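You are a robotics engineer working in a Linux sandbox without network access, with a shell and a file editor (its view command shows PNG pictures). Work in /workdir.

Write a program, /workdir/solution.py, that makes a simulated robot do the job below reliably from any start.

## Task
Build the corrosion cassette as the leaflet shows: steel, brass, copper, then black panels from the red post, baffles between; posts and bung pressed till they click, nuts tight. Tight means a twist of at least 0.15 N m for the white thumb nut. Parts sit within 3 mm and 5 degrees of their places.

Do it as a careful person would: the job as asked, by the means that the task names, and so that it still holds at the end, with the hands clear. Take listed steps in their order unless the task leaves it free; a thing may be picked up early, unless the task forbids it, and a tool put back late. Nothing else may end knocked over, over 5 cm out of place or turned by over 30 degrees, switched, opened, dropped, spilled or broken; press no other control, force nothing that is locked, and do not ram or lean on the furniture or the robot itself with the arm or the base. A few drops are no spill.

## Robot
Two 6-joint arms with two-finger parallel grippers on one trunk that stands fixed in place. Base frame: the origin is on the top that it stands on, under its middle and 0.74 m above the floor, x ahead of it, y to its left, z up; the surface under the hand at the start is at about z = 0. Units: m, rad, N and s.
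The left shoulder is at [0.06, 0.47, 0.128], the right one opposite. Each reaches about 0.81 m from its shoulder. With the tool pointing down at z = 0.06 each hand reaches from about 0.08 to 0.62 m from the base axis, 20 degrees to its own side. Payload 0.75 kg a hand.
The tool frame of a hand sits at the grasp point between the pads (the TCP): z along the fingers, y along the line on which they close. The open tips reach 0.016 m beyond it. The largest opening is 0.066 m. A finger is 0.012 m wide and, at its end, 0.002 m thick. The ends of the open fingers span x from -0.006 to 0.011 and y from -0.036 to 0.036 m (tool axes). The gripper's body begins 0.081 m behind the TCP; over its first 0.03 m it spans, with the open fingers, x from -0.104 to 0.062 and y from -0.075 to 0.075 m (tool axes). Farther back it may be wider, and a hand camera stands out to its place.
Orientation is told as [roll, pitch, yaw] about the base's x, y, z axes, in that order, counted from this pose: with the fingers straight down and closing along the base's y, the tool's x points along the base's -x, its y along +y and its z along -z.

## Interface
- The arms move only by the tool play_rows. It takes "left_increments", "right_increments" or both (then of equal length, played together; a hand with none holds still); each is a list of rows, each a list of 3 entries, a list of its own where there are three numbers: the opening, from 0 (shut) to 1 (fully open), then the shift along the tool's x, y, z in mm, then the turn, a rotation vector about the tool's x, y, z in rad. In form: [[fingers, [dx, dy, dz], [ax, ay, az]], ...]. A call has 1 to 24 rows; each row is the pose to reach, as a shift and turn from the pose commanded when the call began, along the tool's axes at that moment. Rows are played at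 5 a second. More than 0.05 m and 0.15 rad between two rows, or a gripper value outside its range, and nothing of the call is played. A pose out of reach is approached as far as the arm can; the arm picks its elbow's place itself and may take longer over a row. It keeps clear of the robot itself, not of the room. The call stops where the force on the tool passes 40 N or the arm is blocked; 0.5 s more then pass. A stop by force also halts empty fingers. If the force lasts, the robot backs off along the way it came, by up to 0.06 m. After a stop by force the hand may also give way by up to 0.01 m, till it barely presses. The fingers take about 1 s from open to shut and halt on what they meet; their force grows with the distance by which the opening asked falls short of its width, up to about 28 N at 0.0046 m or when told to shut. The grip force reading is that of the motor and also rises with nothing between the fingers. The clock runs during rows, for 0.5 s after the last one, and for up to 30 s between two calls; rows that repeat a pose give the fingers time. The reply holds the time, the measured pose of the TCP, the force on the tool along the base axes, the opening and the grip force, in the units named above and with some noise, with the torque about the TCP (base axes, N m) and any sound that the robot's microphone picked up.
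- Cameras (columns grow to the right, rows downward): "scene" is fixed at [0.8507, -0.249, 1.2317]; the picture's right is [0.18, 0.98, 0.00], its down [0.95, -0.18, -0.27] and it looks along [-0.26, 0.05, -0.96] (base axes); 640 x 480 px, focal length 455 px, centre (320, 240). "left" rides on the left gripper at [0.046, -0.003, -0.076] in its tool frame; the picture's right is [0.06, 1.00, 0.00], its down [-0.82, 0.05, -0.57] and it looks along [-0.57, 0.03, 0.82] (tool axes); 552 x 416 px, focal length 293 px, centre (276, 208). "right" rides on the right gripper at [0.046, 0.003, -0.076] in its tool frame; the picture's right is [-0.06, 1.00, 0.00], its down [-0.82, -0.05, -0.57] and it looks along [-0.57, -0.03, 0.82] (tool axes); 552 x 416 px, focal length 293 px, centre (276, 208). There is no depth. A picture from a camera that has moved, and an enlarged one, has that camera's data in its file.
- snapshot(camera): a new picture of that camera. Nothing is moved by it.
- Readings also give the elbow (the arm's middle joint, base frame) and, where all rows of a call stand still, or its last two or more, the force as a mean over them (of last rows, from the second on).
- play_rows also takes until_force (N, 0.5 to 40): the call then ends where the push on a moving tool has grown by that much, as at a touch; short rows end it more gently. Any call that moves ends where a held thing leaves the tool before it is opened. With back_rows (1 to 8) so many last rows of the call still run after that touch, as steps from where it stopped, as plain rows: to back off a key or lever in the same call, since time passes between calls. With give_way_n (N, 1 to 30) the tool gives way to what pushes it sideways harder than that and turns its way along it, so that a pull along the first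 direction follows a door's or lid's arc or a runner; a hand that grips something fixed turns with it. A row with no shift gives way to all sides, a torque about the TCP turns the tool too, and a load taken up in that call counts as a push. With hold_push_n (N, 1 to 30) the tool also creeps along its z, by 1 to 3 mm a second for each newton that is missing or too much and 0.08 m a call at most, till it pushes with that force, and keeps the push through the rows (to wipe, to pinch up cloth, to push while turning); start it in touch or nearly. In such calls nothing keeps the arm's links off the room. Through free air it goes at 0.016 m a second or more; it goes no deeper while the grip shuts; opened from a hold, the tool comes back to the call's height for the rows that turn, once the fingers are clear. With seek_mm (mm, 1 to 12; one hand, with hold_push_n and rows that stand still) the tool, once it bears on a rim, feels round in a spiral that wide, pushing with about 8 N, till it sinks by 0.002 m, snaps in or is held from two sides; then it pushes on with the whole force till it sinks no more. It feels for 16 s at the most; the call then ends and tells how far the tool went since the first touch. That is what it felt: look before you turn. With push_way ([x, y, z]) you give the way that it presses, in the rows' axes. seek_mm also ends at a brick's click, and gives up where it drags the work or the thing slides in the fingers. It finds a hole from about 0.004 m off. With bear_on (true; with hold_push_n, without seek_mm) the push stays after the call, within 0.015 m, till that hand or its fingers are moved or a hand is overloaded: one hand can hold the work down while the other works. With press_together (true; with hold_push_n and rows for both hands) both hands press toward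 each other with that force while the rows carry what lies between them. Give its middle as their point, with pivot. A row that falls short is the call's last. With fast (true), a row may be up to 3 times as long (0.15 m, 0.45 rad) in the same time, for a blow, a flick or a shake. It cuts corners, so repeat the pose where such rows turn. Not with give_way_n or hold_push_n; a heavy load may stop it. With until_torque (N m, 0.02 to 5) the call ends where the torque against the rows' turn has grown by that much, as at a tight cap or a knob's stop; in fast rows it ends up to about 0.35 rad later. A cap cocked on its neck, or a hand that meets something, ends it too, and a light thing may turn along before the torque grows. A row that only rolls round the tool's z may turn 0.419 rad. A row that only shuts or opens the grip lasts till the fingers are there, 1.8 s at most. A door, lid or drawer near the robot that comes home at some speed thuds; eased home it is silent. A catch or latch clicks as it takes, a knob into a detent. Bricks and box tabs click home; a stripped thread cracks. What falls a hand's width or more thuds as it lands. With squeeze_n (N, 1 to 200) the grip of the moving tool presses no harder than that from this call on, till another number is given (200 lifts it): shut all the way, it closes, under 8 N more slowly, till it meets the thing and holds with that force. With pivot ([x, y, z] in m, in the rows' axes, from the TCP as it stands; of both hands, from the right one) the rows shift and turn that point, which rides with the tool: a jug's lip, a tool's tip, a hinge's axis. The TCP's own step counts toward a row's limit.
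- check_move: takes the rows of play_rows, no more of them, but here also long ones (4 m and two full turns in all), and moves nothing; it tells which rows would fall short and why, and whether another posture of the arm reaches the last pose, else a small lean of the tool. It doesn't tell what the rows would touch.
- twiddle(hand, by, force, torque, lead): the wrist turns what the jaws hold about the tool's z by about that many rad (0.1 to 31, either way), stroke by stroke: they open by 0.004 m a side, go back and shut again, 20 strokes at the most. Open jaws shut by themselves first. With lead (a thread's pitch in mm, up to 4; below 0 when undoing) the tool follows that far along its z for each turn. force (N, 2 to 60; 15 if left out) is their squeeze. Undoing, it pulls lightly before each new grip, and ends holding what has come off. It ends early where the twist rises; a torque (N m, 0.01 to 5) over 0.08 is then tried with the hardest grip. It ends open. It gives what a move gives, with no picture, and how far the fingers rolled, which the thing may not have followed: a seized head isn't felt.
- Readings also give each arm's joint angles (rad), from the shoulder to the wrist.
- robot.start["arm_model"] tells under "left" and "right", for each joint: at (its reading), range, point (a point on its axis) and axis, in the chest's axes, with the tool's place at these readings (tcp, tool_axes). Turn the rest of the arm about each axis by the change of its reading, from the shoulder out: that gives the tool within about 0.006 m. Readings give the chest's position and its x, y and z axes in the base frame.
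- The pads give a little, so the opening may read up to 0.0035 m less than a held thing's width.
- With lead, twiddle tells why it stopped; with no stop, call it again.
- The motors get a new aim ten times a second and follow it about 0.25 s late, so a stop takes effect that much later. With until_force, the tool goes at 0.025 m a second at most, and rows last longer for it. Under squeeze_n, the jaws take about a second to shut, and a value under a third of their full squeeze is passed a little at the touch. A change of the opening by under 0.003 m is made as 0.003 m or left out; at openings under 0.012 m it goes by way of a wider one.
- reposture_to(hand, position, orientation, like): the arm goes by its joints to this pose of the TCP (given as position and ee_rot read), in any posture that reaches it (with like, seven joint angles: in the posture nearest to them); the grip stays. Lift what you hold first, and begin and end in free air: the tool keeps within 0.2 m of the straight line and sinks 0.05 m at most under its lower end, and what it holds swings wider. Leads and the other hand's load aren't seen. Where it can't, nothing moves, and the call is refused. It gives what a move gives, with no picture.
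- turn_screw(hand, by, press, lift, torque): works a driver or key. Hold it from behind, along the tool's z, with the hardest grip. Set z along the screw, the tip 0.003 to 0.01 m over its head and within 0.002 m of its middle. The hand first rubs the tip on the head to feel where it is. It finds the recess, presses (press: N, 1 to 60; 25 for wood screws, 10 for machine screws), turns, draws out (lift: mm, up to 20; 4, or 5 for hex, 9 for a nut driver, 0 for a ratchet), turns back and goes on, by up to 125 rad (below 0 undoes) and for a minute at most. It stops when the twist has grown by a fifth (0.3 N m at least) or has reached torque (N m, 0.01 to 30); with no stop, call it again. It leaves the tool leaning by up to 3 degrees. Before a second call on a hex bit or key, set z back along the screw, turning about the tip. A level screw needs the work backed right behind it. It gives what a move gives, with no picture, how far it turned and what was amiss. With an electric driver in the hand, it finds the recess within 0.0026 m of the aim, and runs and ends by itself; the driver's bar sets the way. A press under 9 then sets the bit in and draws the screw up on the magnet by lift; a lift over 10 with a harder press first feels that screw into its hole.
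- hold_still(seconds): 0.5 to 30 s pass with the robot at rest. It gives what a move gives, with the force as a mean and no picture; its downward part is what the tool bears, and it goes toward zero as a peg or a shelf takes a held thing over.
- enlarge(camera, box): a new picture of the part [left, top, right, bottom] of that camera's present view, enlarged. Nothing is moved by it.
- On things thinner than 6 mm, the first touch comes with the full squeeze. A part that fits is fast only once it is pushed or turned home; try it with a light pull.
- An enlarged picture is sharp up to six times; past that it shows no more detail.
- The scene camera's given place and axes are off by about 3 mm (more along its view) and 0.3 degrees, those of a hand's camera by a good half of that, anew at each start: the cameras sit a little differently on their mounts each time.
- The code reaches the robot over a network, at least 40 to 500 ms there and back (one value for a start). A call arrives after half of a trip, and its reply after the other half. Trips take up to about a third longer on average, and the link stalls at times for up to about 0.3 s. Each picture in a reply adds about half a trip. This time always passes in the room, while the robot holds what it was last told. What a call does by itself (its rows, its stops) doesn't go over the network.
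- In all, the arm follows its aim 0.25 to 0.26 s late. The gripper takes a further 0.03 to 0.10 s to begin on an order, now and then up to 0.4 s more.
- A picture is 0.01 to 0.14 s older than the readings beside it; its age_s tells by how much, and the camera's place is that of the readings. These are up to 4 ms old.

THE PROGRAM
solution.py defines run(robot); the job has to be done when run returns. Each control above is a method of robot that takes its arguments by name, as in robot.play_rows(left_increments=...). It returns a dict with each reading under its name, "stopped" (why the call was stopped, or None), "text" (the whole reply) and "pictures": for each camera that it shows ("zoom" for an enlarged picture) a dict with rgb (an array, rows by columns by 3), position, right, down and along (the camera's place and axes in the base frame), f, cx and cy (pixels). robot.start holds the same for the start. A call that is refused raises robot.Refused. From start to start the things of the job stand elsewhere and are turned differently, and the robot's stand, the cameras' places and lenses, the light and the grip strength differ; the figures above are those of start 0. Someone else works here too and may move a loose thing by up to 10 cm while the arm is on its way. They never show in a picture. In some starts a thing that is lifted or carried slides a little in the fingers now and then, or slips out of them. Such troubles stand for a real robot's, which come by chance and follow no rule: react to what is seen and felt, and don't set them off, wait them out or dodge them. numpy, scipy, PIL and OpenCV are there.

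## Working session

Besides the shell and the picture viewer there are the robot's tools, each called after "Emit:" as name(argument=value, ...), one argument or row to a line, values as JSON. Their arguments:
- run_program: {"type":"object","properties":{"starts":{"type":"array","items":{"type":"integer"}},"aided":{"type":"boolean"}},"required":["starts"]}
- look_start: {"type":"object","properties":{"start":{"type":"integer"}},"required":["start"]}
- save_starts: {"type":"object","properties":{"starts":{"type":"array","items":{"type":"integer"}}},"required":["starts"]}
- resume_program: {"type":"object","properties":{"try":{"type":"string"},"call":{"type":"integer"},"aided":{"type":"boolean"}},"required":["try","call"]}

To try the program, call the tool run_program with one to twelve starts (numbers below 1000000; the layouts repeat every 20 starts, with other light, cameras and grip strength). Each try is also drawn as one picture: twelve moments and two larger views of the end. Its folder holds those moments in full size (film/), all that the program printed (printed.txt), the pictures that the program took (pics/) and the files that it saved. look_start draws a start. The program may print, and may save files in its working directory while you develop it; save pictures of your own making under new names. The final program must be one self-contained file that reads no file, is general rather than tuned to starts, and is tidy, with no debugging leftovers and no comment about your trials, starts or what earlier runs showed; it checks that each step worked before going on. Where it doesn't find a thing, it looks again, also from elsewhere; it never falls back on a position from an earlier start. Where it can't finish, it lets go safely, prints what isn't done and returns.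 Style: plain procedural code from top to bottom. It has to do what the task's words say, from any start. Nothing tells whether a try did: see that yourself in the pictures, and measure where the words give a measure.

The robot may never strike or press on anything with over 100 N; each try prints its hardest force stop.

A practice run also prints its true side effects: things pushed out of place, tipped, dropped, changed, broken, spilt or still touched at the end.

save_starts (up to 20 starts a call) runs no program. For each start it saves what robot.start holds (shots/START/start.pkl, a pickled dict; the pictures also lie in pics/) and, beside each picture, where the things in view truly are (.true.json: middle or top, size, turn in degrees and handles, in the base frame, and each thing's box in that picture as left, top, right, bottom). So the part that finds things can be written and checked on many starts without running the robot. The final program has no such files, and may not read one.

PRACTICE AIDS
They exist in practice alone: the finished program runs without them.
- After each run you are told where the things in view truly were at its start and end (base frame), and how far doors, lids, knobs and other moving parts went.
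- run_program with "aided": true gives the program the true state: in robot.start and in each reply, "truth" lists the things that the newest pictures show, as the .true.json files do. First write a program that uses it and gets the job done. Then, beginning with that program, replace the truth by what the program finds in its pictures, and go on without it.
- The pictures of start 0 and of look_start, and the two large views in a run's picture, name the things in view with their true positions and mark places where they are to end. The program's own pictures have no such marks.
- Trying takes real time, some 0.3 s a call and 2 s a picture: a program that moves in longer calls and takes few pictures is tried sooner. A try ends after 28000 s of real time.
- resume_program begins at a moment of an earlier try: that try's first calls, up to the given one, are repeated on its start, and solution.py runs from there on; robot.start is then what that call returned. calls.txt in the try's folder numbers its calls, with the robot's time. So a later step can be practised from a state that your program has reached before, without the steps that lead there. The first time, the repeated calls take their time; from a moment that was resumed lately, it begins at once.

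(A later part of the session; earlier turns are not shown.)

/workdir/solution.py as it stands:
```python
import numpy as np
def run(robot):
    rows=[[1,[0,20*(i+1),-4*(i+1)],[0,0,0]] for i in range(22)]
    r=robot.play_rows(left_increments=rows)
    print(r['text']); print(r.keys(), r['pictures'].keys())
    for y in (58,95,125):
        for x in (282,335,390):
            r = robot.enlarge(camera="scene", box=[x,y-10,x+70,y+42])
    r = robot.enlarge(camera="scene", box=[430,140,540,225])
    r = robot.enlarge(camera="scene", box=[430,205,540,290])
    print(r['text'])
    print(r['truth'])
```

View /workdir/pics/leaf.png

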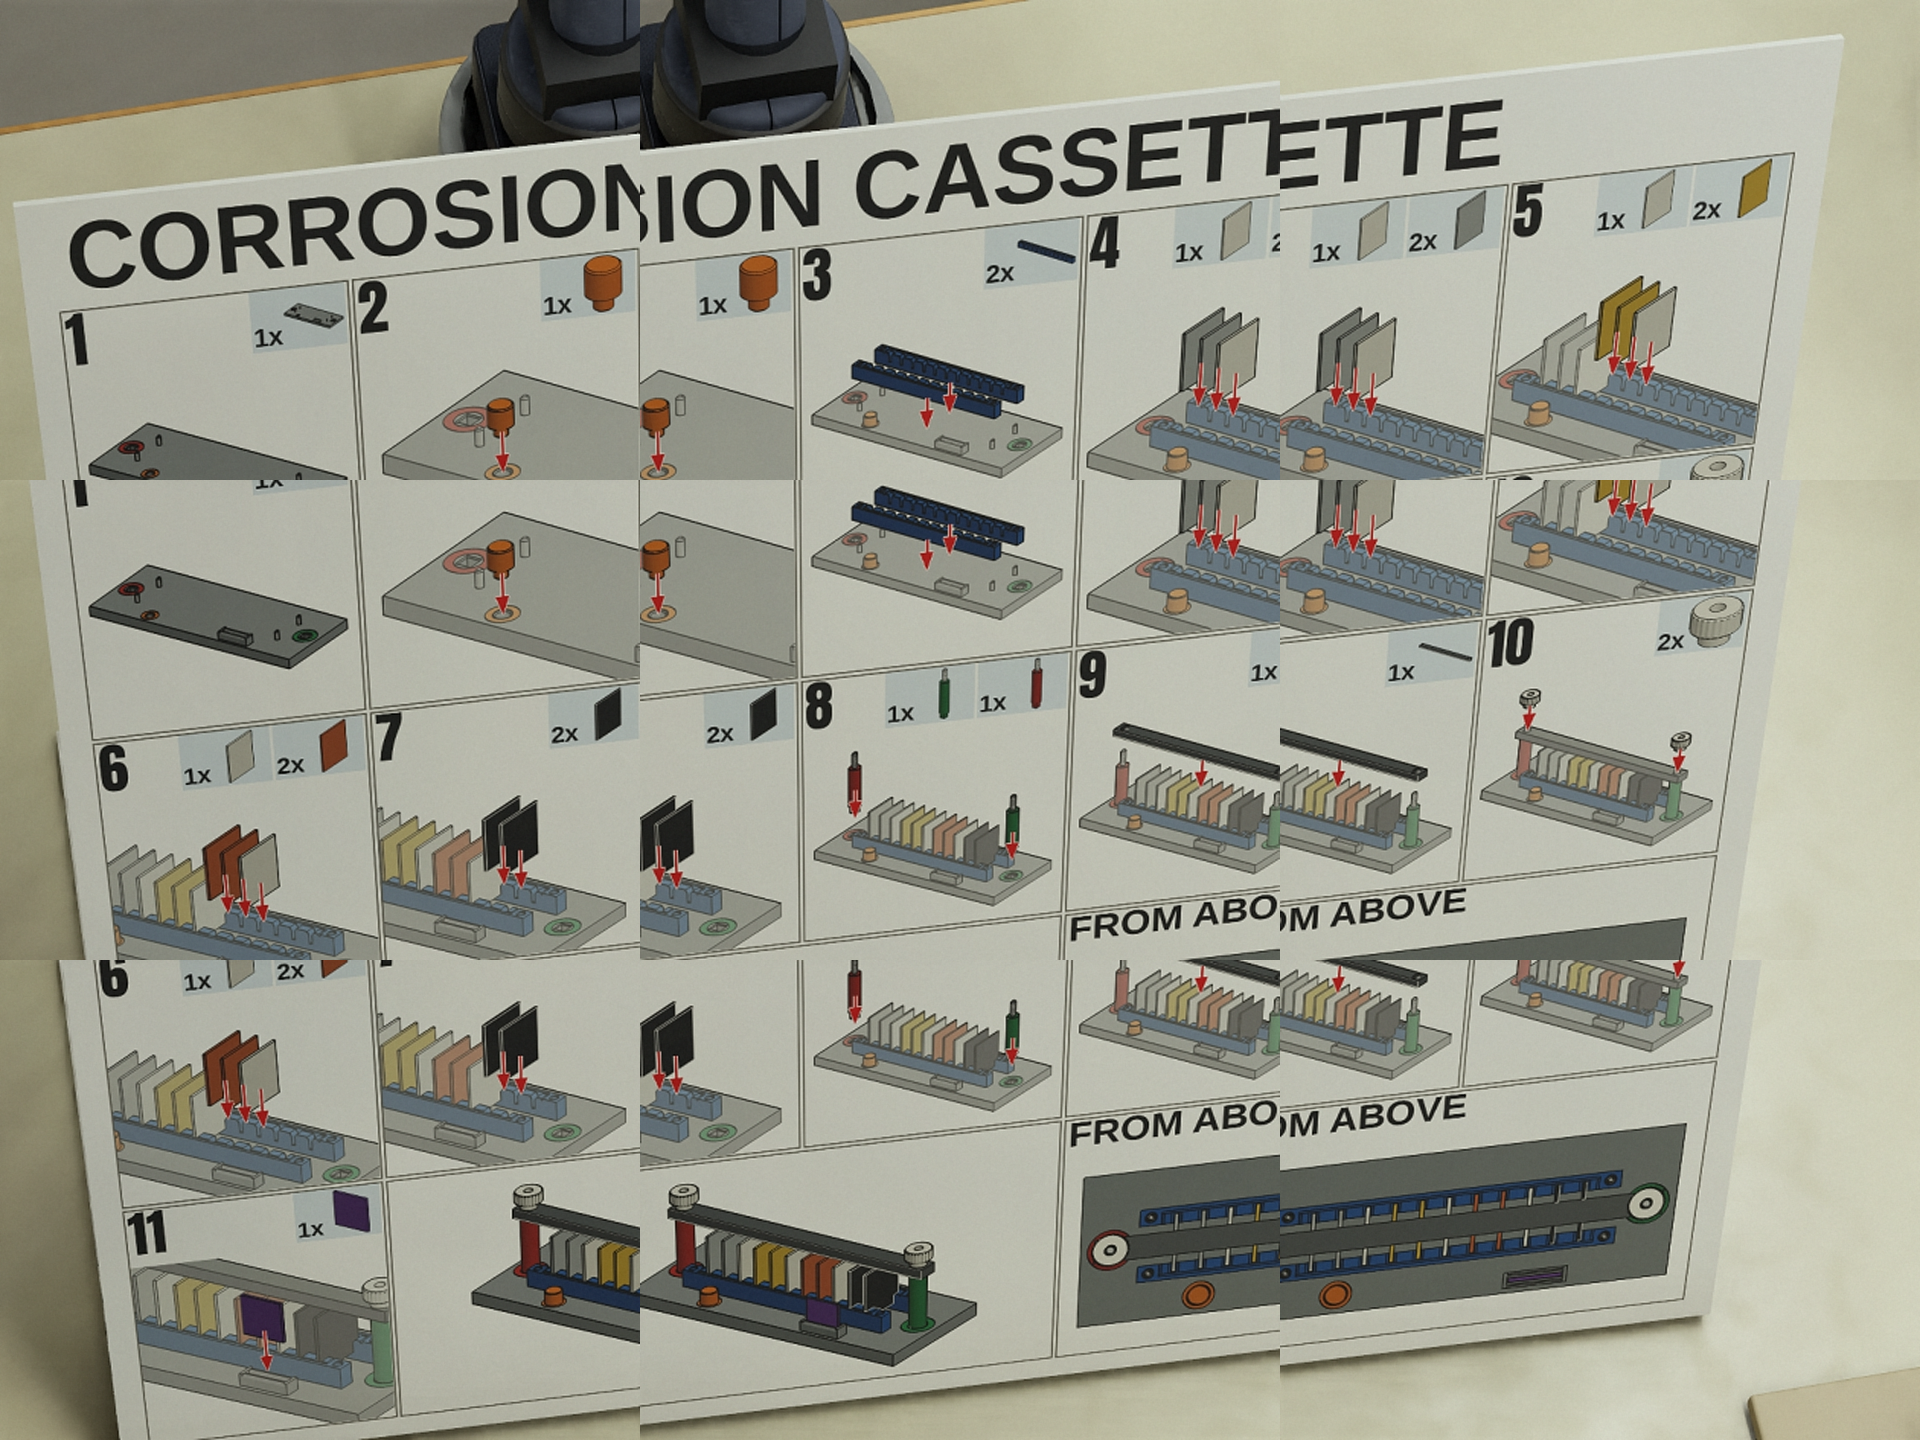

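```bash
cd /workdir; python3 - <<'E'
import json,pickle,glob
for i in range(20):
    d=pickle.load(open(f'shots/{i}/start.pkl','rb'))
    print('==',i,d['left_position'],d['right_position'],'cam',d['pictures']['scene']['position'],d['pictures']['scene']['f'],d['pictures']['left']['f'], d['chest position'])
    seen=set();out=[]
    for f in glob.glob(f'shots/{i}/pics/*.true.json'):
        for t in json.load(open(f))['things']:
            k=(t['name'],tuple(t['centre']))
            if k in seen: continue
            seen.add(k)
            if 'panel' in t['name'] or 'baffle' in t['name']: continue
            out.append(f"{t['name'].split()[-1] if 'post' not in t['name'] else t['name']} {t['centre']} {t['yaw']} {t['tilt'] or ''}")
    print('  '+'; '.join(sorted(out)))
    P=sorted([(k[1][0],k[1][1],k[0][:3]) for k in seen if 'panel' in k[0] or 'baffle' in k[0]])
    print('  ',P)
E
```

```text
== 0 [0.3329, 0.1147, 0.2144] [0.3067, -0.7377, 0.2475] cam [ 0.8507 -0.249   1.2317] 455.3 292.9 [0.0001, 0.0, 0.1279]
  bar [0.516, 0.32, 0.02] 180.0 ; base [0.49, -0.013, 0.016] 85.0 ; nut [0.522, 0.372, 0.017] 90.0 ; rail [0.515, 0.274, 0.017] 180.0 ; rail [0.582, 0.216, 0.017] 178.0 ; red post [0.395, 0.372, 0.061] 90.0 ; tag [0.398, -0.27, 0.027] 90.0 
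   [(0.475, -0.363, 'whi'), (0.475, -0.321, 'bra'), (0.475, -0.279, 'whi'), (0.55, -0.363, 'whi'), (0.55, -0.321, 'ano'), (0.55, -0.279, 'ste'), (0.625, -0.363, 'cop'), (0.625, -0.321, 'ste'), (0.625, -0.279, 'ano')]
== 1 [0.3496, 0.0432, 0.2131] [0.2516, -0.7746, 0.2783] cam [ 0.9175 -0.1109  1.261 ] 543.1 292.9 [-0.0, 0.0001, 0.1279]
  bar [0.516, 0.22, 0.02] -180.0 ; base [0.499, -0.107, 0.016] 65.0 ; rail [0.483, 0.412, 0.011] -6.0 ; rail [0.515, 0.174, 0.017] 180.0 ; tag [0.392, -0.377, 0.027] 88.0 
   [(0.465, -0.473, 'whi'), (0.467, -0.431, 'bra'), (0.469, -0.389, 'whi'), (0.54, -0.476, 'whi'), (0.542, -0.434, 'ano'), (0.544, -0.392, 'ste'), (0.546, -0.35, 'cop'), (0.615, -0.479, 'cop'), (0.617, -0.437, 'ste'), (0.619, -0.395, 'ano'), (0.621, -0.353, 'bra')]
== 2 [0.2879, 0.016, 0.2141] [0.3354, -0.3128, 0.3] cam [0.9255 0.8141 1.055 ] 659.4 292.9 [0.0, -0.0001, 0.1279]
  bar [0.466, 0.17, 0.02] 180.0 ; base [0.457, -0.149, 0.016] 94.0 ; rail [0.275, 0.32, 0.011] 15.0 ; rail [0.465, 0.124, 0.017] 180.0 ; tag [0.348, -0.42, 0.027] 90.0 
   [(0.425, -0.513, 'whi'), (0.425, -0.471, 'bra'), (0.425, -0.429, 'whi'), (0.5, -0.513, 'whi'), (0.5, -0.471, 'ano'), (0.5, -0.429, 'ste'), (0.5, -0.387, 'cop'), (0.575, -0.513, 'cop'), (0.575, -0.471, 'ste'), (0.575, -0.429, 'ano'), (0.575, -0.387, 'bra')]
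== 3 [0.3512, 0.0256, 0.2154] [0.3725, -0.4511, 0.2913] cam [ 0.8511 -0.2716  1.0217] 436.6 292.9 [-0.0001, 0.0002, 0.1281]
  bar [0.467, 0.169, 0.02] 179.0 ; base [0.429, -0.165, 0.016] 80.0 ; rail [0.466, 0.123, 0.017] 179.0 ; rail [0.595, -0.157, 0.011] -111.0 ; tag [0.338, -0.426, 0.027] 89.0 
   [(0.413, -0.52, 'whi'), (0.414, -0.478, 'bra'), (0.414, -0.436, 'whi'), (0.488, -0.522, 'whi'), (0.489, -0.48, 'ano'), (0.489, -0.438, 'ste'), (0.49, -0.396, 'cop'), (0.563, -0.523, 'cop'), (0.564, -0.481, 'ste'), (0.564, -0.439, 'ano'), (0.565, -0.397, 'bra')]
== 4 [0.3319, 0.1188, 0.2144] [0.303, -0.7382, 0.2045] cam [ 0.8299 -0.0429  1.2343] 462.0 292.9 [0.0, 0.0, 0.1281]
  bar [0.516, 0.32, 0.02] 180.0 ; base [0.488, 0.007, 0.016] 110.0 ; rail [0.515, 0.232, 0.017] 180.0 ; rail [0.515, 0.274, 0.017] 180.0 ; tag [0.398, -0.27, 0.027] 90.0 
   [(0.475, -0.363, 'whi'), (0.475, -0.321, 'bra'), (0.475, -0.279, 'whi'), (0.55, -0.363, 'whi'), (0.55, -0.321, 'ano'), (0.55, -0.279, 'ste'), (0.55, -0.237, 'cop'), (0.625, -0.363, 'cop'), (0.625, -0.321, 'ste'), (0.625, -0.279, 'ano'), (0.625, -0.237, 'bra')]
== 5 [0.3022, 0.183, 0.2626] [0.3408, -0.7008, 0.2497] cam [1.0621 0.3939 1.0434] 486.7 292.9 [-0.0001, -0.0001, 0.128]
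  bar [0.516, 0.37, 0.02] 180.0 ; base [0.474, 0.06, 0.016] 109.0 ; rail [0.515, 0.324, 0.017] 180.0 ; rail [0.636, 0.12, 0.011] 84.0 ; tag [0.398, -0.22, 0.027] 90.0 
   [(0.475, -0.313, 'whi'), (0.475, -0.271, 'bra'), (0.475, -0.229, 'whi'), (0.55, -0.313, 'whi'), (0.55, -0.271, 'ano'), (0.55, -0.229, 'ste'), (0.55, -0.187, 'cop'), (0.625, -0.313, 'cop'), (0.625, -0.271, 'ste'), (0.625, -0.229, 'ano'), (0.625, -0.187, 'bra')]
== 6 [0.3305, 0.1219, 0.2151] [0.3008, -0.7412, 0.205] cam [1.5027 0.8978 1.3039] 659.4 292.9 [-0.0001, 0.0001, 0.1282]
  bar [0.466, 0.32, 0.02] 180.0 ; base [0.423, 0.001, 0.016] 81.0 ; rail [0.465, 0.232, 0.017] 180.0 ; rail [0.465, 0.274, 0.017] 180.0 ; tag [0.348, -0.27, 0.027] 90.0 
   [(0.425, -0.363, 'whi'), (0.425, -0.321, 'bra'), (0.425, -0.279, 'whi'), (0.5, -0.363, 'whi'), (0.5, -0.321, 'ano'), (0.5, -0.279, 'ste'), (0.5, -0.237, 'cop'), (0.575, -0.363, 'cop'), (0.575, -0.321, 'ste'), (0.575, -0.279, 'ano'), (0.575, -0.237, 'bra')]
== 7 [0.3353, 0.1074, 0.2145] [0.3744, -0.1839, 0.2153] cam [0.7084 0.0843 1.0639] 472.4 292.9 [-0.0001, 0.0001, 0.1282]
  bar [0.469, 0.316, 0.02] -179.0 ; base [0.448, 0.012, 0.016] 88.0 ; rail [0.469, 0.228, 0.017] -179.0 ; rail [0.469, 0.27, 0.017] -179.0 ; tag [0.347, -0.264, 0.027] 87.0 
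   [(0.418, -0.361, 'whi'), (0.421, -0.319, 'bra'), (0.423, -0.277, 'whi'), (0.493, -0.365, 'whi'), (0.496, -0.323, 'ano'), (0.498, -0.281, 'ste'), (0.5, -0.239, 'cop'), (0.568, -0.369, 'cop'), (0.57, -0.327, 'ste'), (0.573, -0.285, 'ano'), (0.575, -0.243, 'bra')]
== 8 [0.3486, 0.0555, 0.2139] [0.29, -0.7505, 0.2063] cam [ 0.9263 -0.2698  1.2123] 471.1 292.9 [-0.0001, -0.0, 0.1281]
  bar [0.516, 0.32, 0.02] 180.0 ; base [0.511, -0.017, 0.016] 88.0 ; rail [0.388, 0.127, 0.015] 101.0 2; rail [0.515, 0.274, 0.017] 180.0 ; tag [0.391, -0.278, 0.027] 91.0 
   [(0.468, -0.285, 'whi'), (0.469, -0.327, 'bra'), (0.47, -0.369, 'whi'), (0.542, -0.242, 'cop'), (0.543, -0.284, 'ste'), (0.544, -0.326, 'ano'), (0.545, -0.368, 'whi'), (0.617, -0.24, 'bra'), (0.618, -0.282, 'ano'), (0.619, -0.324, 'ste'), (0.62, -0.366, 'cop')]
== 9 [0.3263, 0.1339, 0.2153] [0.3123, -0.7307, 0.2073] cam [0.9649 0.0187 1.2124] 519.7 292.9 [-0.0002, -0.0, 0.1281]
  bar [0.516, 0.32, 0.02] 180.0 ; base [0.483, -0.016, 0.016] 90.0 ; rail [0.515, 0.232, 0.017] 180.0 ; rail [0.515, 0.274, 0.017] 180.0 ; tag [0.398, -0.27, 0.027] 90.0 
   [(0.475, -0.363, 'whi'), (0.475, -0.321, 'bra'), (0.475, -0.279, 'whi'), (0.55, -0.363, 'whi'), (0.55, -0.321, 'ano'), (0.55, -0.279, 'ste'), (0.55, -0.237, 'cop'), (0.625, -0.363, 'cop'), (0.625, -0.321, 'ste'), (0.625, -0.279, 'ano'), (0.625, -0.237, 'bra')]
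== 10 [0.3469, 0.0609, 0.2137] [0.2998, -0.1867, 0.2978] cam [0.7992 0.7109 0.6877] 516.3 292.9 [0.0001, -0.0002, 0.1282]
  bar [0.472, 0.268, 0.02] -178.0 ; base [0.448, -0.058, 0.016] 94.0 ; rail [0.473, 0.222, 0.017] -178.0 ; rail [0.595, 0.014, 0.011] -70.0 ; tag [0.348, -0.32, 0.027] 90.0 
   [(0.425, -0.413, 'whi'), (0.425, -0.371, 'bra'), (0.425, -0.329, 'whi'), (0.5, -0.413, 'whi'), (0.5, -0.371, 'ano'), (0.5, -0.329, 'ste'), (0.5, -0.287, 'cop'), (0.575, -0.413, 'cop'), (0.575, -0.371, 'ste'), (0.575, -0.329, 'ano'), (0.575, -0.287, 'bra')]
== 11 [0.3412, 0.0865, 0.2145] [0.3065, -0.1755, 0.2892] cam [0.7689 0.1515 1.0282] 472.6 292.9 [-0.0, 0.0001, 0.1281]
  bar [0.466, 0.27, 0.02] 180.0 ; base [0.456, -0.031, 0.016] 91.0 ; rail [0.465, 0.224, 0.017] 180.0 ; rail [0.661, 0.187, 0.011] -91.0 ; tag [0.34, -0.322, 0.027] 89.0 
   [(0.415, -0.417, 'whi'), (0.416, -0.375, 'bra'), (0.417, -0.333, 'whi'), (0.49, -0.418, 'whi'), (0.491, -0.376, 'ano'), (0.492, -0.334, 'ste'), (0.492, -0.292, 'cop'), (0.565, -0.419, 'cop'), (0.566, -0.377, 'ste'), (0.567, -0.335, 'ano'), (0.567, -0.293, 'bra')]
== 12 [0.3776, 0.177, 0.2151] [0.3158, -0.7285, 0.2376] cam [0.9435 0.0589 1.2197] 530.8 292.9 [-0.0, -0.0, 0.128]
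  bar [0.516, 0.32, 0.02] 180.0 ; base [0.515, 0.011, 0.016] 109.0 ; rail [0.515, 0.232, 0.017] 180.0 ; rail [0.515, 0.274, 0.017] 180.0 ; tag [0.391, -0.285, 0.027] 92.0 
   [(0.468, -0.291, 'whi'), (0.47, -0.333, 'bra'), (0.471, -0.375, 'whi'), (0.542, -0.246, 'cop'), (0.543, -0.288, 'ste'), (0.545, -0.33, 'ano'), (0.546, -0.372, 'whi'), (0.617, -0.244, 'bra'), (0.618, -0.286, 'ano'), (0.62, -0.328, 'ste'), (0.621, -0.37, 'cop')]
== 13 [0.3374, 0.1019, 0.2146] [0.2894, -0.7507, 0.2053] cam [0.8003 0.1155 1.2083] 531.2 292.9 [-0.0, -0.0, 0.1281]
  bar [0.518, 0.323, 0.02] -178.0 ; base [0.499, 0.026, 0.016] 89.0 ; rail [0.519, 0.277, 0.017] -178.0 ; rail [0.627, 0.122, 0.014] -79.0 2; tag [0.386, -0.291, 0.027] 91.0 
   [(0.464, -0.298, 'whi'), (0.465, -0.382, 'whi'), (0.465, -0.34, 'bra'), (0.538, -0.255, 'cop'), (0.539, -0.339, 'ano'), (0.539, -0.297, 'ste'), (0.54, -0.381, 'whi'), (0.613, -0.253, 'bra'), (0.614, -0.337, 'ste'), (0.614, -0.295, 'ano'), (0.615, -0.379, 'cop')]
== 14 [0.3299, 0.1239, 0.2149] [0.3113, -0.1664, 0.2752] cam [0.7481 0.1847 1.0356] 469.0 292.9 [-0.0, 0.0002, 0.1282]
  bar [0.468, 0.318, 0.02] -179.0 ; base [0.461, 0.006, 0.016] 110.0 ; rail [0.468, 0.23, 0.017] -179.0 ; rail [0.468, 0.272, 0.017] -179.0 ; tag [0.348, -0.27, 0.027] 90.0 
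   [(0.425, -0.363, 'whi'), (0.425, -0.321, 'bra'), (0.425, -0.279, 'whi'), (0.5, -0.363, 'whi'), (0.5, -0.321, 'ano'), (0.5, -0.279, 'ste'), (0.5, -0.237, 'cop'), (0.575, -0.363, 'cop'), (0.575, -0.321, 'ste'), (0.575, -0.279, 'ano'), (0.575, -0.237, 'bra')]
== 15 [0.3497, 0.0443, 0.2139] [0.2711, -0.2273, 0.3078] cam [0.8601 0.0471 1.0109] 472.8 292.9 [-0.0001, -0.0, 0.1279]
  bar [0.466, 0.22, 0.02] 180.0 ; base [0.453, -0.082, 0.016] 101.0 ; rail [0.465, 0.132, 0.017] 180.0 ; rail [0.465, 0.174, 0.017] 180.0 ; tag [0.339, -0.387, 0.027] 89.0 
   [(0.415, -0.481, 'whi'), (0.415, -0.439, 'bra'), (0.416, -0.397, 'whi'), (0.49, -0.482, 'whi'), (0.49, -0.44, 'ano'), (0.491, -0.398, 'ste'), (0.491, -0.356, 'cop'), (0.565, -0.483, 'cop'), (0.565, -0.441, 'ste'), (0.566, -0.399, 'ano'), (0.566, -0.357, 'bra')]
== 16 [0.3472, 0.0608, 0.2137] [0.3029, -0.2892, 0.323] cam [0.8418 0.1788 1.0399] 505.6 292.9 [0.0, -0.0001, 0.1282]
  bar [0.466, 0.22, 0.02] 180.0 ; base [0.447, -0.091, 0.016] 80.0 ; rail [0.465, 0.132, 0.017] 180.0 ; rail [0.465, 0.174, 0.017] 180.0 ; tag [0.344, -0.368, 0.027] 89.0 
   [(0.42, -0.462, 'whi'), (0.42, -0.42, 'bra'), (0.421, -0.378, 'whi'), (0.495, -0.463, 'whi'), (0.495, -0.421, 'ano'), (0.496, -0.379, 'ste'), (0.496, -0.337, 'cop'), (0.57, -0.463, 'cop'), (0.57, -0.421, 'ste'), (0.571, -0.379, 'ano'), (0.571, -0.337, 'bra')]
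== 17 [0.3246, 0.1372, 0.2152] [0.3159, -0.7282, 0.249] cam [0.9262 0.433  1.0279] 492.1 292.9 [0.0001, -0.0, 0.1281]
  bar [0.466, 0.32, 0.02] 180.0 ; base [0.461, 0.02, 0.016] 91.0 ; rail [0.465, 0.232, 0.017] 180.0 ; rail [0.465, 0.274, 0.017] 180.0 ; tag [0.339, -0.272, 0.027] 89.0 
   [(0.415, -0.366, 'whi'), (0.416, -0.324, 'bra'), (0.416, -0.282, 'whi'), (0.49, -0.367, 'whi'), (0.491, -0.325, 'ano'), (0.491, -0.283, 'ste'), (0.492, -0.241, 'cop'), (0.565, -0.368, 'cop'), (0.566, -0.326, 'ste'), (0.566, -0.284, 'ano'), (0.567, -0.242, 'bra')]
== 18 [0.3447, 0.0711, 0.2139] [0.3003, -0.186, 0.2941] cam [0.912  0.588  0.7818] 546.4 292.9 [-0.0002, -0.0001, 0.1279]
  bar [0.466, 0.27, 0.02] 180.0 ; base [0.421, -0.041, 0.016] 85.0 ; rail [0.465, 0.182, 0.017] 180.0 ; rail [0.465, 0.224, 0.017] 180.0 ; tag [0.342, -0.321, 0.027] 88.0 
   [(0.416, -0.416, 'whi'), (0.417, -0.375, 'bra'), (0.419, -0.333, 'whi'), (0.491, -0.419, 'whi'), (0.492, -0.377, 'ano'), (0.494, -0.336, 'ste'), (0.496, -0.294, 'cop'), (0.566, -0.422, 'cop'), (0.567, -0.38, 'ste'), (0.569, -0.338, 'ano'), (0.571, -0.297, 'bra')]
== 19 [0.3224, 0.143, 0.2151] [0.32, -0.7243, 0.2579] cam [0.8283 0.0712 1.2616] 562.3 292.9 [-0.0, 0.0, 0.1281]
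  bar [0.516, 0.32, 0.02] 180.0 ; base [0.499, 0.02, 0.016] 90.0 ; rail [0.515, 0.274, 0.017] 180.0 ; rail [0.643, 0.067, 0.011] -86.0 ; tag [0.398, -0.27, 0.027] 90.0 
   [(0.475, -0.363, 'whi'), (0.475, -0.321, 'bra'), (0.475, -0.279, 'whi'), (0.55, -0.363, 'whi'), (0.55, -0.321, 'ano'), (0.55, -0.279, 'ste'), (0.55, -0.237, 'cop'), (0.625, -0.363, 'cop'), (0.625, -0.321, 'ste'), (0.625, -0.279, 'ano'), (0.625, -0.237, 'bra')]
```

```bash
mkdir -p /workdir/dev && cd /workdir
cat > dev/lib0.py <<'E'
import numpy as np, pickle, time
from scipy.spatial.transform import Rotation as Rot
R0=np.diag([-1.,1,-1])
LOG=[]
S={}
def rv(v): return Rot.from_rotvec(v).as_matrix()
def vr(R): return Rot.from_matrix(R).as_rotvec()
def mk(R,p):
    T=np.eye(4);T[:3,:3]=R;T[:3,3]=p;return T
def pose(h):
    r=S['r'];return mk(Rot.from_euler('xyz',r[h+'_ee_rot']).as_matrix()@R0,r[h+'_position'])
def call(name,tag=None,**k):
    t=time.perf_counter()
    r=getattr(S['robot'],name)(**k)
    if 'left_position' in r: S['r']=r
    LOG.append(dict(name=name,tag=tag,args=k,r={a:b for a,b in r.items() if a not in('pictures',)},pics=r.get('pictures'),dt=time.perf_counter()-t,last={a:b for a,b in S['r'].items() if a not in('pictures','text','truth')}))
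    return r
def init(robot):
    S['robot']=robot;S['r']=robot.start;S['g']={'left':1,'right':1}
    LOG.append(dict(name='start',tag=None,args={},r={a:b for a,b in robot.start.items() if a!='pictures'},pics=robot.start['pictures'],dt=0))
def save(): pickle.dump(LOG,open('log.pkl','wb'))
def rel(h,d,w,g=None,step=0.03,astep=0.1,hold=0,**k):
    if g is not None:S['g'][h]=g
    n=int(max(1,np.ceil(np.linalg.norm(d)/step),np.ceil(np.linalg.norm(w)/astep)))
    n=min(n,24-hold)
    rows=[[S['g'][h],[float(x) for x in np.array(d)*1000*min(1,(i+1)/n)],[float(x) for x in np.array(w)*min(1,(i+1)/n)]] for i in range(n+hold)]
    return call('play_rows',**{h+'_increments':rows},**k)
def go(h,T,g=None,n=1,**k):
    for i in range(n):
        D=np.linalg.inv(pose(h))@T
        r=rel(h,D[:3,3],vr(D[:3,:3]),g,**k)
    return r
def ori(yaw=0,tilt=0,az=0):
    "tool down with yaw, then tilted so that z leans toward azimuth az (degrees)"
    a=np.radians(az)
    return rv(np.radians(tilt)*np.array([np.sin(a),-np.cos(a),0]))@rv([0,0,np.radians(yaw)])@R0
def snap(c,tag=None): return call('snapshot',tag=tag,camera=c)['pictures'][c]
def zoom(c,box,tag=None): return call('enlarge',tag=tag,camera=c,box=[int(x) for x in box])['pictures']['zoom']
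def proj(p,X):
    d=np.asarray(X)-p['position'];z=d@p['along']
    return np.stack([p['cx']+p['f']*(d@p['right'])/z,p['cy']+p['f']*(d@p['down'])/z],-1)
E
cat > dev/e1.py <<'E'
def run(robot):
    init(robot)
    try:
        h='left'
        # look at base from many postures
        P=[((0.36,0.10,0.16),ori(0)),((0.40,0.05,0.16),ori(-30,15,-50)),((0.45,0.02,0.13),ori(-40,25,-50)),((0.45,0.10,0.16),ori(-90,10,-50)),
           ((0.50,0.12,0.14),ori(-120,15,-50)),((0.50,0.05,0.12),ori(-170,25,-30)),((0.48,0.0,0.12),ori(-180,30,0)),((0.46,0.0,0.12),ori(-200,30,-20)),
           ((0.46,0.10,0.16),ori(-100,10,-40)),((0.40,0.12,0.15),ori(-20,0,0))]
        for p,R in P:
            r=go(h,mk(R,p),n=2)
            print(p,r['left_position'],r['left_ee_rot'],r['left_joint angles'],r['stopped'],r['left_wrist_force'])
            snap(h,'base')
        # fine steps
        for ax in range(3):
            for s in [1,1,1,1,1,1,-1,-1,-1,-1,-1,-1,-1,-1]:
                d=np.zeros(3);d[ax]=s*0.001
                r=rel(h,d,[0,0,0])
                print(ax,s,r['left_position'],r['left_ee_rot'],r['left_joint angles'],r['left_wrist_force'])
        for p,R in [((0.42,0.25,0.12),ori(0)),((0.52,0.25,0.10),ori(0)),((0.56,0.33,0.09),ori(0)),((0.42,0.42,0.15),ori(-60))]:
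            r=go(h,mk(R,p),n=2)
            snap(h,'board')
        for g in (0.7,0.4,0.2,0.0):
            rel(h,[0,0,0],[0,0,0],g);snap(h,'fing')
        zoom(h,[200,80,350,200])
        zoom('scene',[430,120,560,230])
    finally:
        save()
        print([(l['name'],round(l['dt'],1)) for l in LOG[:20]])
E
cat dev/lib0.py dev/e1.py > solution.py
```

```text
(no output)
```

Emit:
run_program(
  starts=[0,9],
)

```text
start 0: the program ran to its end; ended at 82 s after 94 calls; force stops 0; side effects: none; picture: runs/004_start0/film.png
truly, at the start (base frame, m): cassette base middle [0.49, -0.013, 0.016], turned 85.0 degrees; slotted rail middle [0.582, 0.216, 0.017], turned 178.0 degrees; slotted rail middle [0.515, 0.274, 0.017], turned 180.0 degrees; steel panel middle [0.55, -0.279, 0.036], turned 90.0 degrees; steel panel middle [0.625, -0.321, 0.036], turned 90.0 degrees; white baffle middle [0.475, -0.363, 0.036], turned 90.0 degrees; brass panel middle [0.475, -0.321, 0.036], turned 90.0 degrees; white baffle middle [0.55, -0.363, 0.036], turned 90.0 degrees; copper panel middle [0.625, -0.363, 0.036], turned 90.0 degrees; white baffle middle [0.475, -0.279, 0.036], turned 90.0 degrees; anodised panel middle [0.625, -0.279, 0.036], turned 90.0 degrees; anodised panel middle [0.55, -0.321, 0.036], turned 90.0 degrees; keeper bar middle [0.516, 0.32, 0.02], turned 180.0 degrees; purple lot tag middle [0.398, -0.27, 0.027], turned 90.0 degrees; red post middle [0.395, 0.372, 0.061], turned 90.0 degrees; white thumb nut middle [0.522, 0.372, 0.017], turned 90.0 degrees
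truly, at the end (base frame, m): cassette base middle [0.49, -0.013, 0.016], turned 85.0 degrees; slotted rail middle [0.582, 0.216, 0.017], turned 178.0 degrees; slotted rail middle [0.515, 0.274, 0.017], turned 180.0 degrees; steel panel middle [0.55, -0.279, 0.036], turned 90.0 degrees; steel panel middle [0.625, -0.321, 0.036], turned 90.0 degrees; white baffle middle [0.475, -0.363, 0.036], turned 90.0 degrees; brass panel middle [0.475, -0.321, 0.036], turned 90.0 degrees; white baffle middle [0.55, -0.363, 0.036], turned 90.0 degrees; copper panel middle [0.625, -0.363, 0.036], turned 90.0 degrees; white baffle middle [0.475, -0.279, 0.036], turned 90.0 degrees; anodised panel middle [0.625, -0.279, 0.036], turned 90.0 degrees; anodised panel middle [0.55, -0.321, 0.036], turned 90.0 degrees; keeper bar middle [0.516, 0.32, 0.02], turned 180.0 degrees; purple lot tag middle [0.398, -0.27, 0.027], turned 90.0 degrees; red post middle [0.395, 0.372, 0.061], turned 90.0 degrees; white thumb nut middle [0.522, 0.372, 0.017], turned 90.0 degrees
.1579] [-0.007, -0.01, -0.349] [0.796, 0.447, 0.0, 1.175, 0.002, 1.51, 0.445] [-8.0, 8.6, -4.7]
1 -1 [0.3995, 0.1232, 0.158] [-0.007, -0.01, -0.347] [0.796, 0.447, 0.0, 1.173, 0.002, 1.51, 0.447] [-6.4, 7.2, -3.8]
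1 -1 [0.3989, 0.1219, 0.1586] [-0.007, -0.012, -0.347] [0.798, 0.447, 0.0, 1.171, 0.002, 1.51, 0.449] [-10.7, 11.4, -5.0]
1 -1 [0.3985, 0.1204, 0.159] [-0.009, -0.012, -0.349] [0.801, 0.449, 0.0, 1.168, 0.002, 1.511, 0.45] [-11.3, 11.4, -4.1]
2 1 [0.3986, 0.1203, 0.159] [-0.009, -0.012, -0.349] [0.801, 0.45, 0.0, 1.166, 0.002, 1.511, 0.45] [-5.0, 5.6, -1.3]
2 1 [0.3986, 0.1203, 0.159] [-0.009, -0.012, -0.349] [0.801, 0.45, 0.0, 1.166, 0.002, 1.511, 0.45] [-2.3, 2.2, 0.5]
2 1 [0.3985, 0.1205, 0.1584] [-0.007, -0.012, -0.349] [0.801, 0.45, 0.0, 1.166, 0.002, 1.511, 0.45] [-4.8, 5.5, -0.3]
2 1 [0.3989, 0.12, 0.1583] [-0.009, -0.014, -0.349] [0.801, 0.45, 0.0, 1.166, 0.002, 1.508, 0.45] [1.8, -1.1, 4.2]
2 1 [0.3988, 0.1197, 0.1581] [-0.009, -0.016, -0.349] [0.801, 0.452, 0.0, 1.168, 0.002, 1.506, 0.45] [0.3, 0.5, 3.9]
2 1 [0.3992, 0.1193, 0.1576] [-0.01, -0.017, -0.349] [0.801, 0.452, 0.0, 1.168, 0.002, 1.503, 0.45] [0.7, -1.4, 5.0]
2 -1 [0.3995, 0.1192, 0.1574] [-0.01, -0.016, -0.349] [0.801, 0.452, 0.0, 1.168, 0.002, 1.503, 0.45] [0.6, -1.1, 3.7]
2 -1 [0.3994, 0.1192, 0.1572] [-0.01, -0.016, -0.349] [0.801, 0.452, 0.0, 1.168, 0.002, 1.503, 0.45] [-0.9, 1.2, 1.4]
2 -1 [0.3994, 0.1192, 0.1571] [-0.01, -0.016, -0.349] [0.801, 0.452, 0.0, 1.168, 0.002, 1.503, 0.45] [-3.5, 3.3, 0.4]
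2 -1 [0.3993, 0.1192, 0.157] [-0.01, -0.016, -0.349] [0.801, 0.452, 0.0, 1.168, 0.002, 1.503, 0.452] [-2.0, 2.5, 0.6]
2 -1 [0.3991, 0.1195, 0.1569] [-0.009, -0.014, -0.349] [0.801, 0.454, 0.0, 1.168, 0.002, 1.504, 0.452] [-3.1, 4.0, -2.4]
2 -1 [0.3989, 0.1197, 0.157] [-0.008, -0.012, -0.349] [0.801, 0.454, 0.0, 1.168, 0.002, 1.508, 0.452] [-2.6, 3.3, -2.5]
2 -1 [0.3984, 0.1201, 0.1571] [-0.007, -0.009, -0.349] [0.801, 0.454, 0.0, 1.168, 0.002, 1.511, 0.452] [-5.9, 6.2, -3.9]
2 -1 [0.398, 0.1207, 0.1573] [-0.005, -0.007, -0.349] [0.801, 0.454, 0.0, 1.166, 0.002, 1.515, 0.452] [-8.9, 8.8, -5.9]
[('start', 0), ('play_rows', 0.7), ('play_rows', 0.4), ('snapshot', 0.4), ('play_rows', 1.0), ('play_rows', 0.4), ('snapshot', 0.4), ('play_rows', 0.6), ('play_rows', 0.5), ('snapshot', 0.5), ('play_rows', 1.5), ('play_rows', 0.5), ('snapshot', 0.4), ('play_rows', 0.9), ('play_rows', 0.6), ('snapshot', 0.4), ('play_rows', 1.4), ('play_rows', 0.4), ('snapshot', 0.4), ('play_rows', 1.1)]

start 9: the program ran to its end; ended at 85 s after 94 calls; force stops 0; side effects: none; picture: runs/004_start9/film.png
truly, at the start (base frame, m): cassette base middle [0.483, -0.016, 0.016], turned 90.0 degrees; slotted rail middle [0.515, 0.232, 0.017], turned 180.0 degrees; slotted rail middle [0.515, 0.274, 0.017], turned 180.0 degrees; steel panel middle [0.55, -0.279, 0.036], turned 90.0 degrees; steel panel middle [0.625, -0.321, 0.036], turned 90.0 degrees; white baffle middle [0.475, -0.363, 0.036], turned 90.0 degrees; brass panel middle [0.625, -0.237, 0.036], turned 90.0 degrees; brass panel middle [0.475, -0.321, 0.036], turned 90.0 degrees; white baffle middle [0.55, -0.363, 0.036], turned 90.0 degrees; copper panel middle [0.625, -0.363, 0.036], turned 90.0 degrees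; copper panel middle [0.55, -0.237, 0.036], turned 90.0 degrees; white baffle middle [0.475, -0.279, 0.036], turned 90.0 degrees; anodised panel middle [0.625, -0.279, 0.036], turned 90.0 degrees; anodised panel middle [0.55, -0.321, 0.036], turned 90.0 degrees; keeper bar middle [0.516, 0.32, 0.02], turned 180.0 degrees; purple lot tag middle [0.398, -0.27, 0.027], turned 90.0 degrees
truly, at the end (base frame, m): cassette base middle [0.483, -0.016, 0.016], turned 90.0 degrees; slotted rail middle [0.515, 0.232, 0.017], turned 180.0 degrees; slotted rail middle [0.515, 0.274, 0.017], turned 180.0 degrees; steel panel middle [0.55, -0.279, 0.036], turned 90.0 degrees; steel panel middle [0.625, -0.321, 0.036], turned 90.0 degrees; white baffle middle [0.475, -0.363, 0.036], turned 90.0 degrees; brass panel middle [0.625, -0.237, 0.036], turned 90.0 degrees; brass panel middle [0.475, -0.321, 0.036], turned 90.0 degrees; white baffle middle [0.55, -0.363, 0.036], turned 90.0 degrees; copper panel middle [0.625, -0.363, 0.036], turned 90.0 degrees; copper panel middle [0.55, -0.237, 0.036], turned 90.0 degrees; white baffle middle [0.475, -0.279, 0.036], turned 90.0 degrees; anodised panel middle [0.625, -0.279, 0.036], turned 90.0 degrees; anodised panel middle [0.55, -0.321, 0.036], turned 90.0 degrees; keeper bar middle [0.516, 0.32, 0.02], turned 180.0 degrees; purple lot tag middle [0.398, -0.27, 0.027], turned 90.0 degrees
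04, -0.345] [0.796, 0.454, 0.0, 1.166, 0.005, 1.517, 0.449] [-7.1, 7.9, -3.4]
1 -1 [0.3991, 0.1213, 0.1576] [-0.009, -0.006, -0.345] [0.798, 0.454, 0.0, 1.164, 0.005, 1.517, 0.45] [-9.2, 10.3, -4.4]
1 -1 [0.3993, 0.1206, 0.1592] [-0.009, -0.007, -0.346] [0.798, 0.454, 0.0, 1.157, 0.005, 1.52, 0.452] [-10.6, 10.8, -4.1]
1 -1 [0.3983, 0.1195, 0.1591] [-0.009, -0.007, -0.346] [0.801, 0.456, 0.0, 1.157, 0.005, 1.52, 0.456] [-10.6, 11.2, -3.5]
2 1 [0.3982, 0.1191, 0.158] [-0.009, -0.005, -0.344] [0.801, 0.457, 0.0, 1.157, 0.005, 1.52, 0.457] [-9.1, 9.9, -2.8]
2 1 [0.3985, 0.1187, 0.158] [-0.009, -0.007, -0.344] [0.801, 0.457, 0.0, 1.155, 0.005, 1.517, 0.457] [-1.7, 2.3, 2.3]
2 1 [0.3985, 0.1186, 0.1579] [-0.009, -0.007, -0.344] [0.801, 0.459, 0.0, 1.155, 0.005, 1.517, 0.457] [-1.4, 1.2, 3.0]
2 1 [0.3988, 0.1183, 0.1576] [-0.01, -0.009, -0.344] [0.803, 0.459, 0.0, 1.155, 0.005, 1.515, 0.457] [-2.7, 2.9, 1.7]
2 1 [0.3992, 0.1178, 0.1573] [-0.012, -0.012, -0.344] [0.803, 0.459, 0.0, 1.157, 0.005, 1.511, 0.457] [2.0, -3.0, 4.8]
2 1 [0.3989, 0.1182, 0.1549] [-0.01, -0.01, -0.344] [0.803, 0.459, 0.0, 1.166, 0.005, 1.504, 0.457] [3.9, -3.0, 4.7]
2 -1 [0.3988, 0.1182, 0.1548] [-0.01, -0.01, -0.344] [0.803, 0.459, 0.0, 1.166, 0.005, 1.504, 0.457] [-2.5, 2.4, -0.4]
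2 -1 [0.3987, 0.1181, 0.1547] [-0.01, -0.01, -0.344] [0.803, 0.459, 0.0, 1.166, 0.005, 1.504, 0.457] [-3.8, 3.6, -0.5]
2 -1 [0.398, 0.1188, 0.1547] [-0.009, -0.005, -0.344] [0.803, 0.459, 0.0, 1.166, 0.005, 1.51, 0.457] [-5.0, 4.7, -1.7]
2 -1 [0.3977, 0.1192, 0.1548] [-0.007, -0.003, -0.344] [0.803, 0.459, 0.0, 1.166, 0.005, 1.511, 0.457] [-6.5, 6.6, -4.3]
2 -1 [0.3979, 0.1187, 0.1567] [-0.007, -0.003, -0.344] [0.803, 0.459, 0.0, 1.159, 0.005, 1.517, 0.457] [-8.5, 8.2, -4.6]
2 -1 [0.3978, 0.1187, 0.1568] [-0.007, -0.003, -0.344] [0.803, 0.459, 0.0, 1.157, 0.005, 1.518, 0.457] [-5.6, 4.4, -3.0]
2 -1 [0.3975, 0.119, 0.1569] [-0.007, -0.002, -0.344] [0.803, 0.459, 0.0, 1.157, 0.005, 1.522, 0.457] [-5.5, 4.9, -4.0]
2 -1 [0.3975, 0.119, 0.157] [-0.007, -0.002, -0.344] [0.803, 0.459, 0.0, 1.157, 0.005, 1.522, 0.457] [-6.2, 5.6, -4.6]
[('start', 0), ('play_rows', 0.7), ('play_rows', 0.5), ('snapshot', 0.5), ('play_rows', 1.0), ('play_rows', 0.5), ('snapshot', 0.5), ('play_rows', 0.7), ('play_rows', 0.4), ('snapshot', 0.6), ('play_rows', 1.4), ('play_rows', 0.4), ('snapshot', 0.6), ('play_rows', 1.0), ('play_rows', 0.5), ('snapshot', 0.5), ('play_rows', 1.4), ('play_rows', 0.8), ('snapshot', 0.7), ('play_rows', 0.9)]
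```

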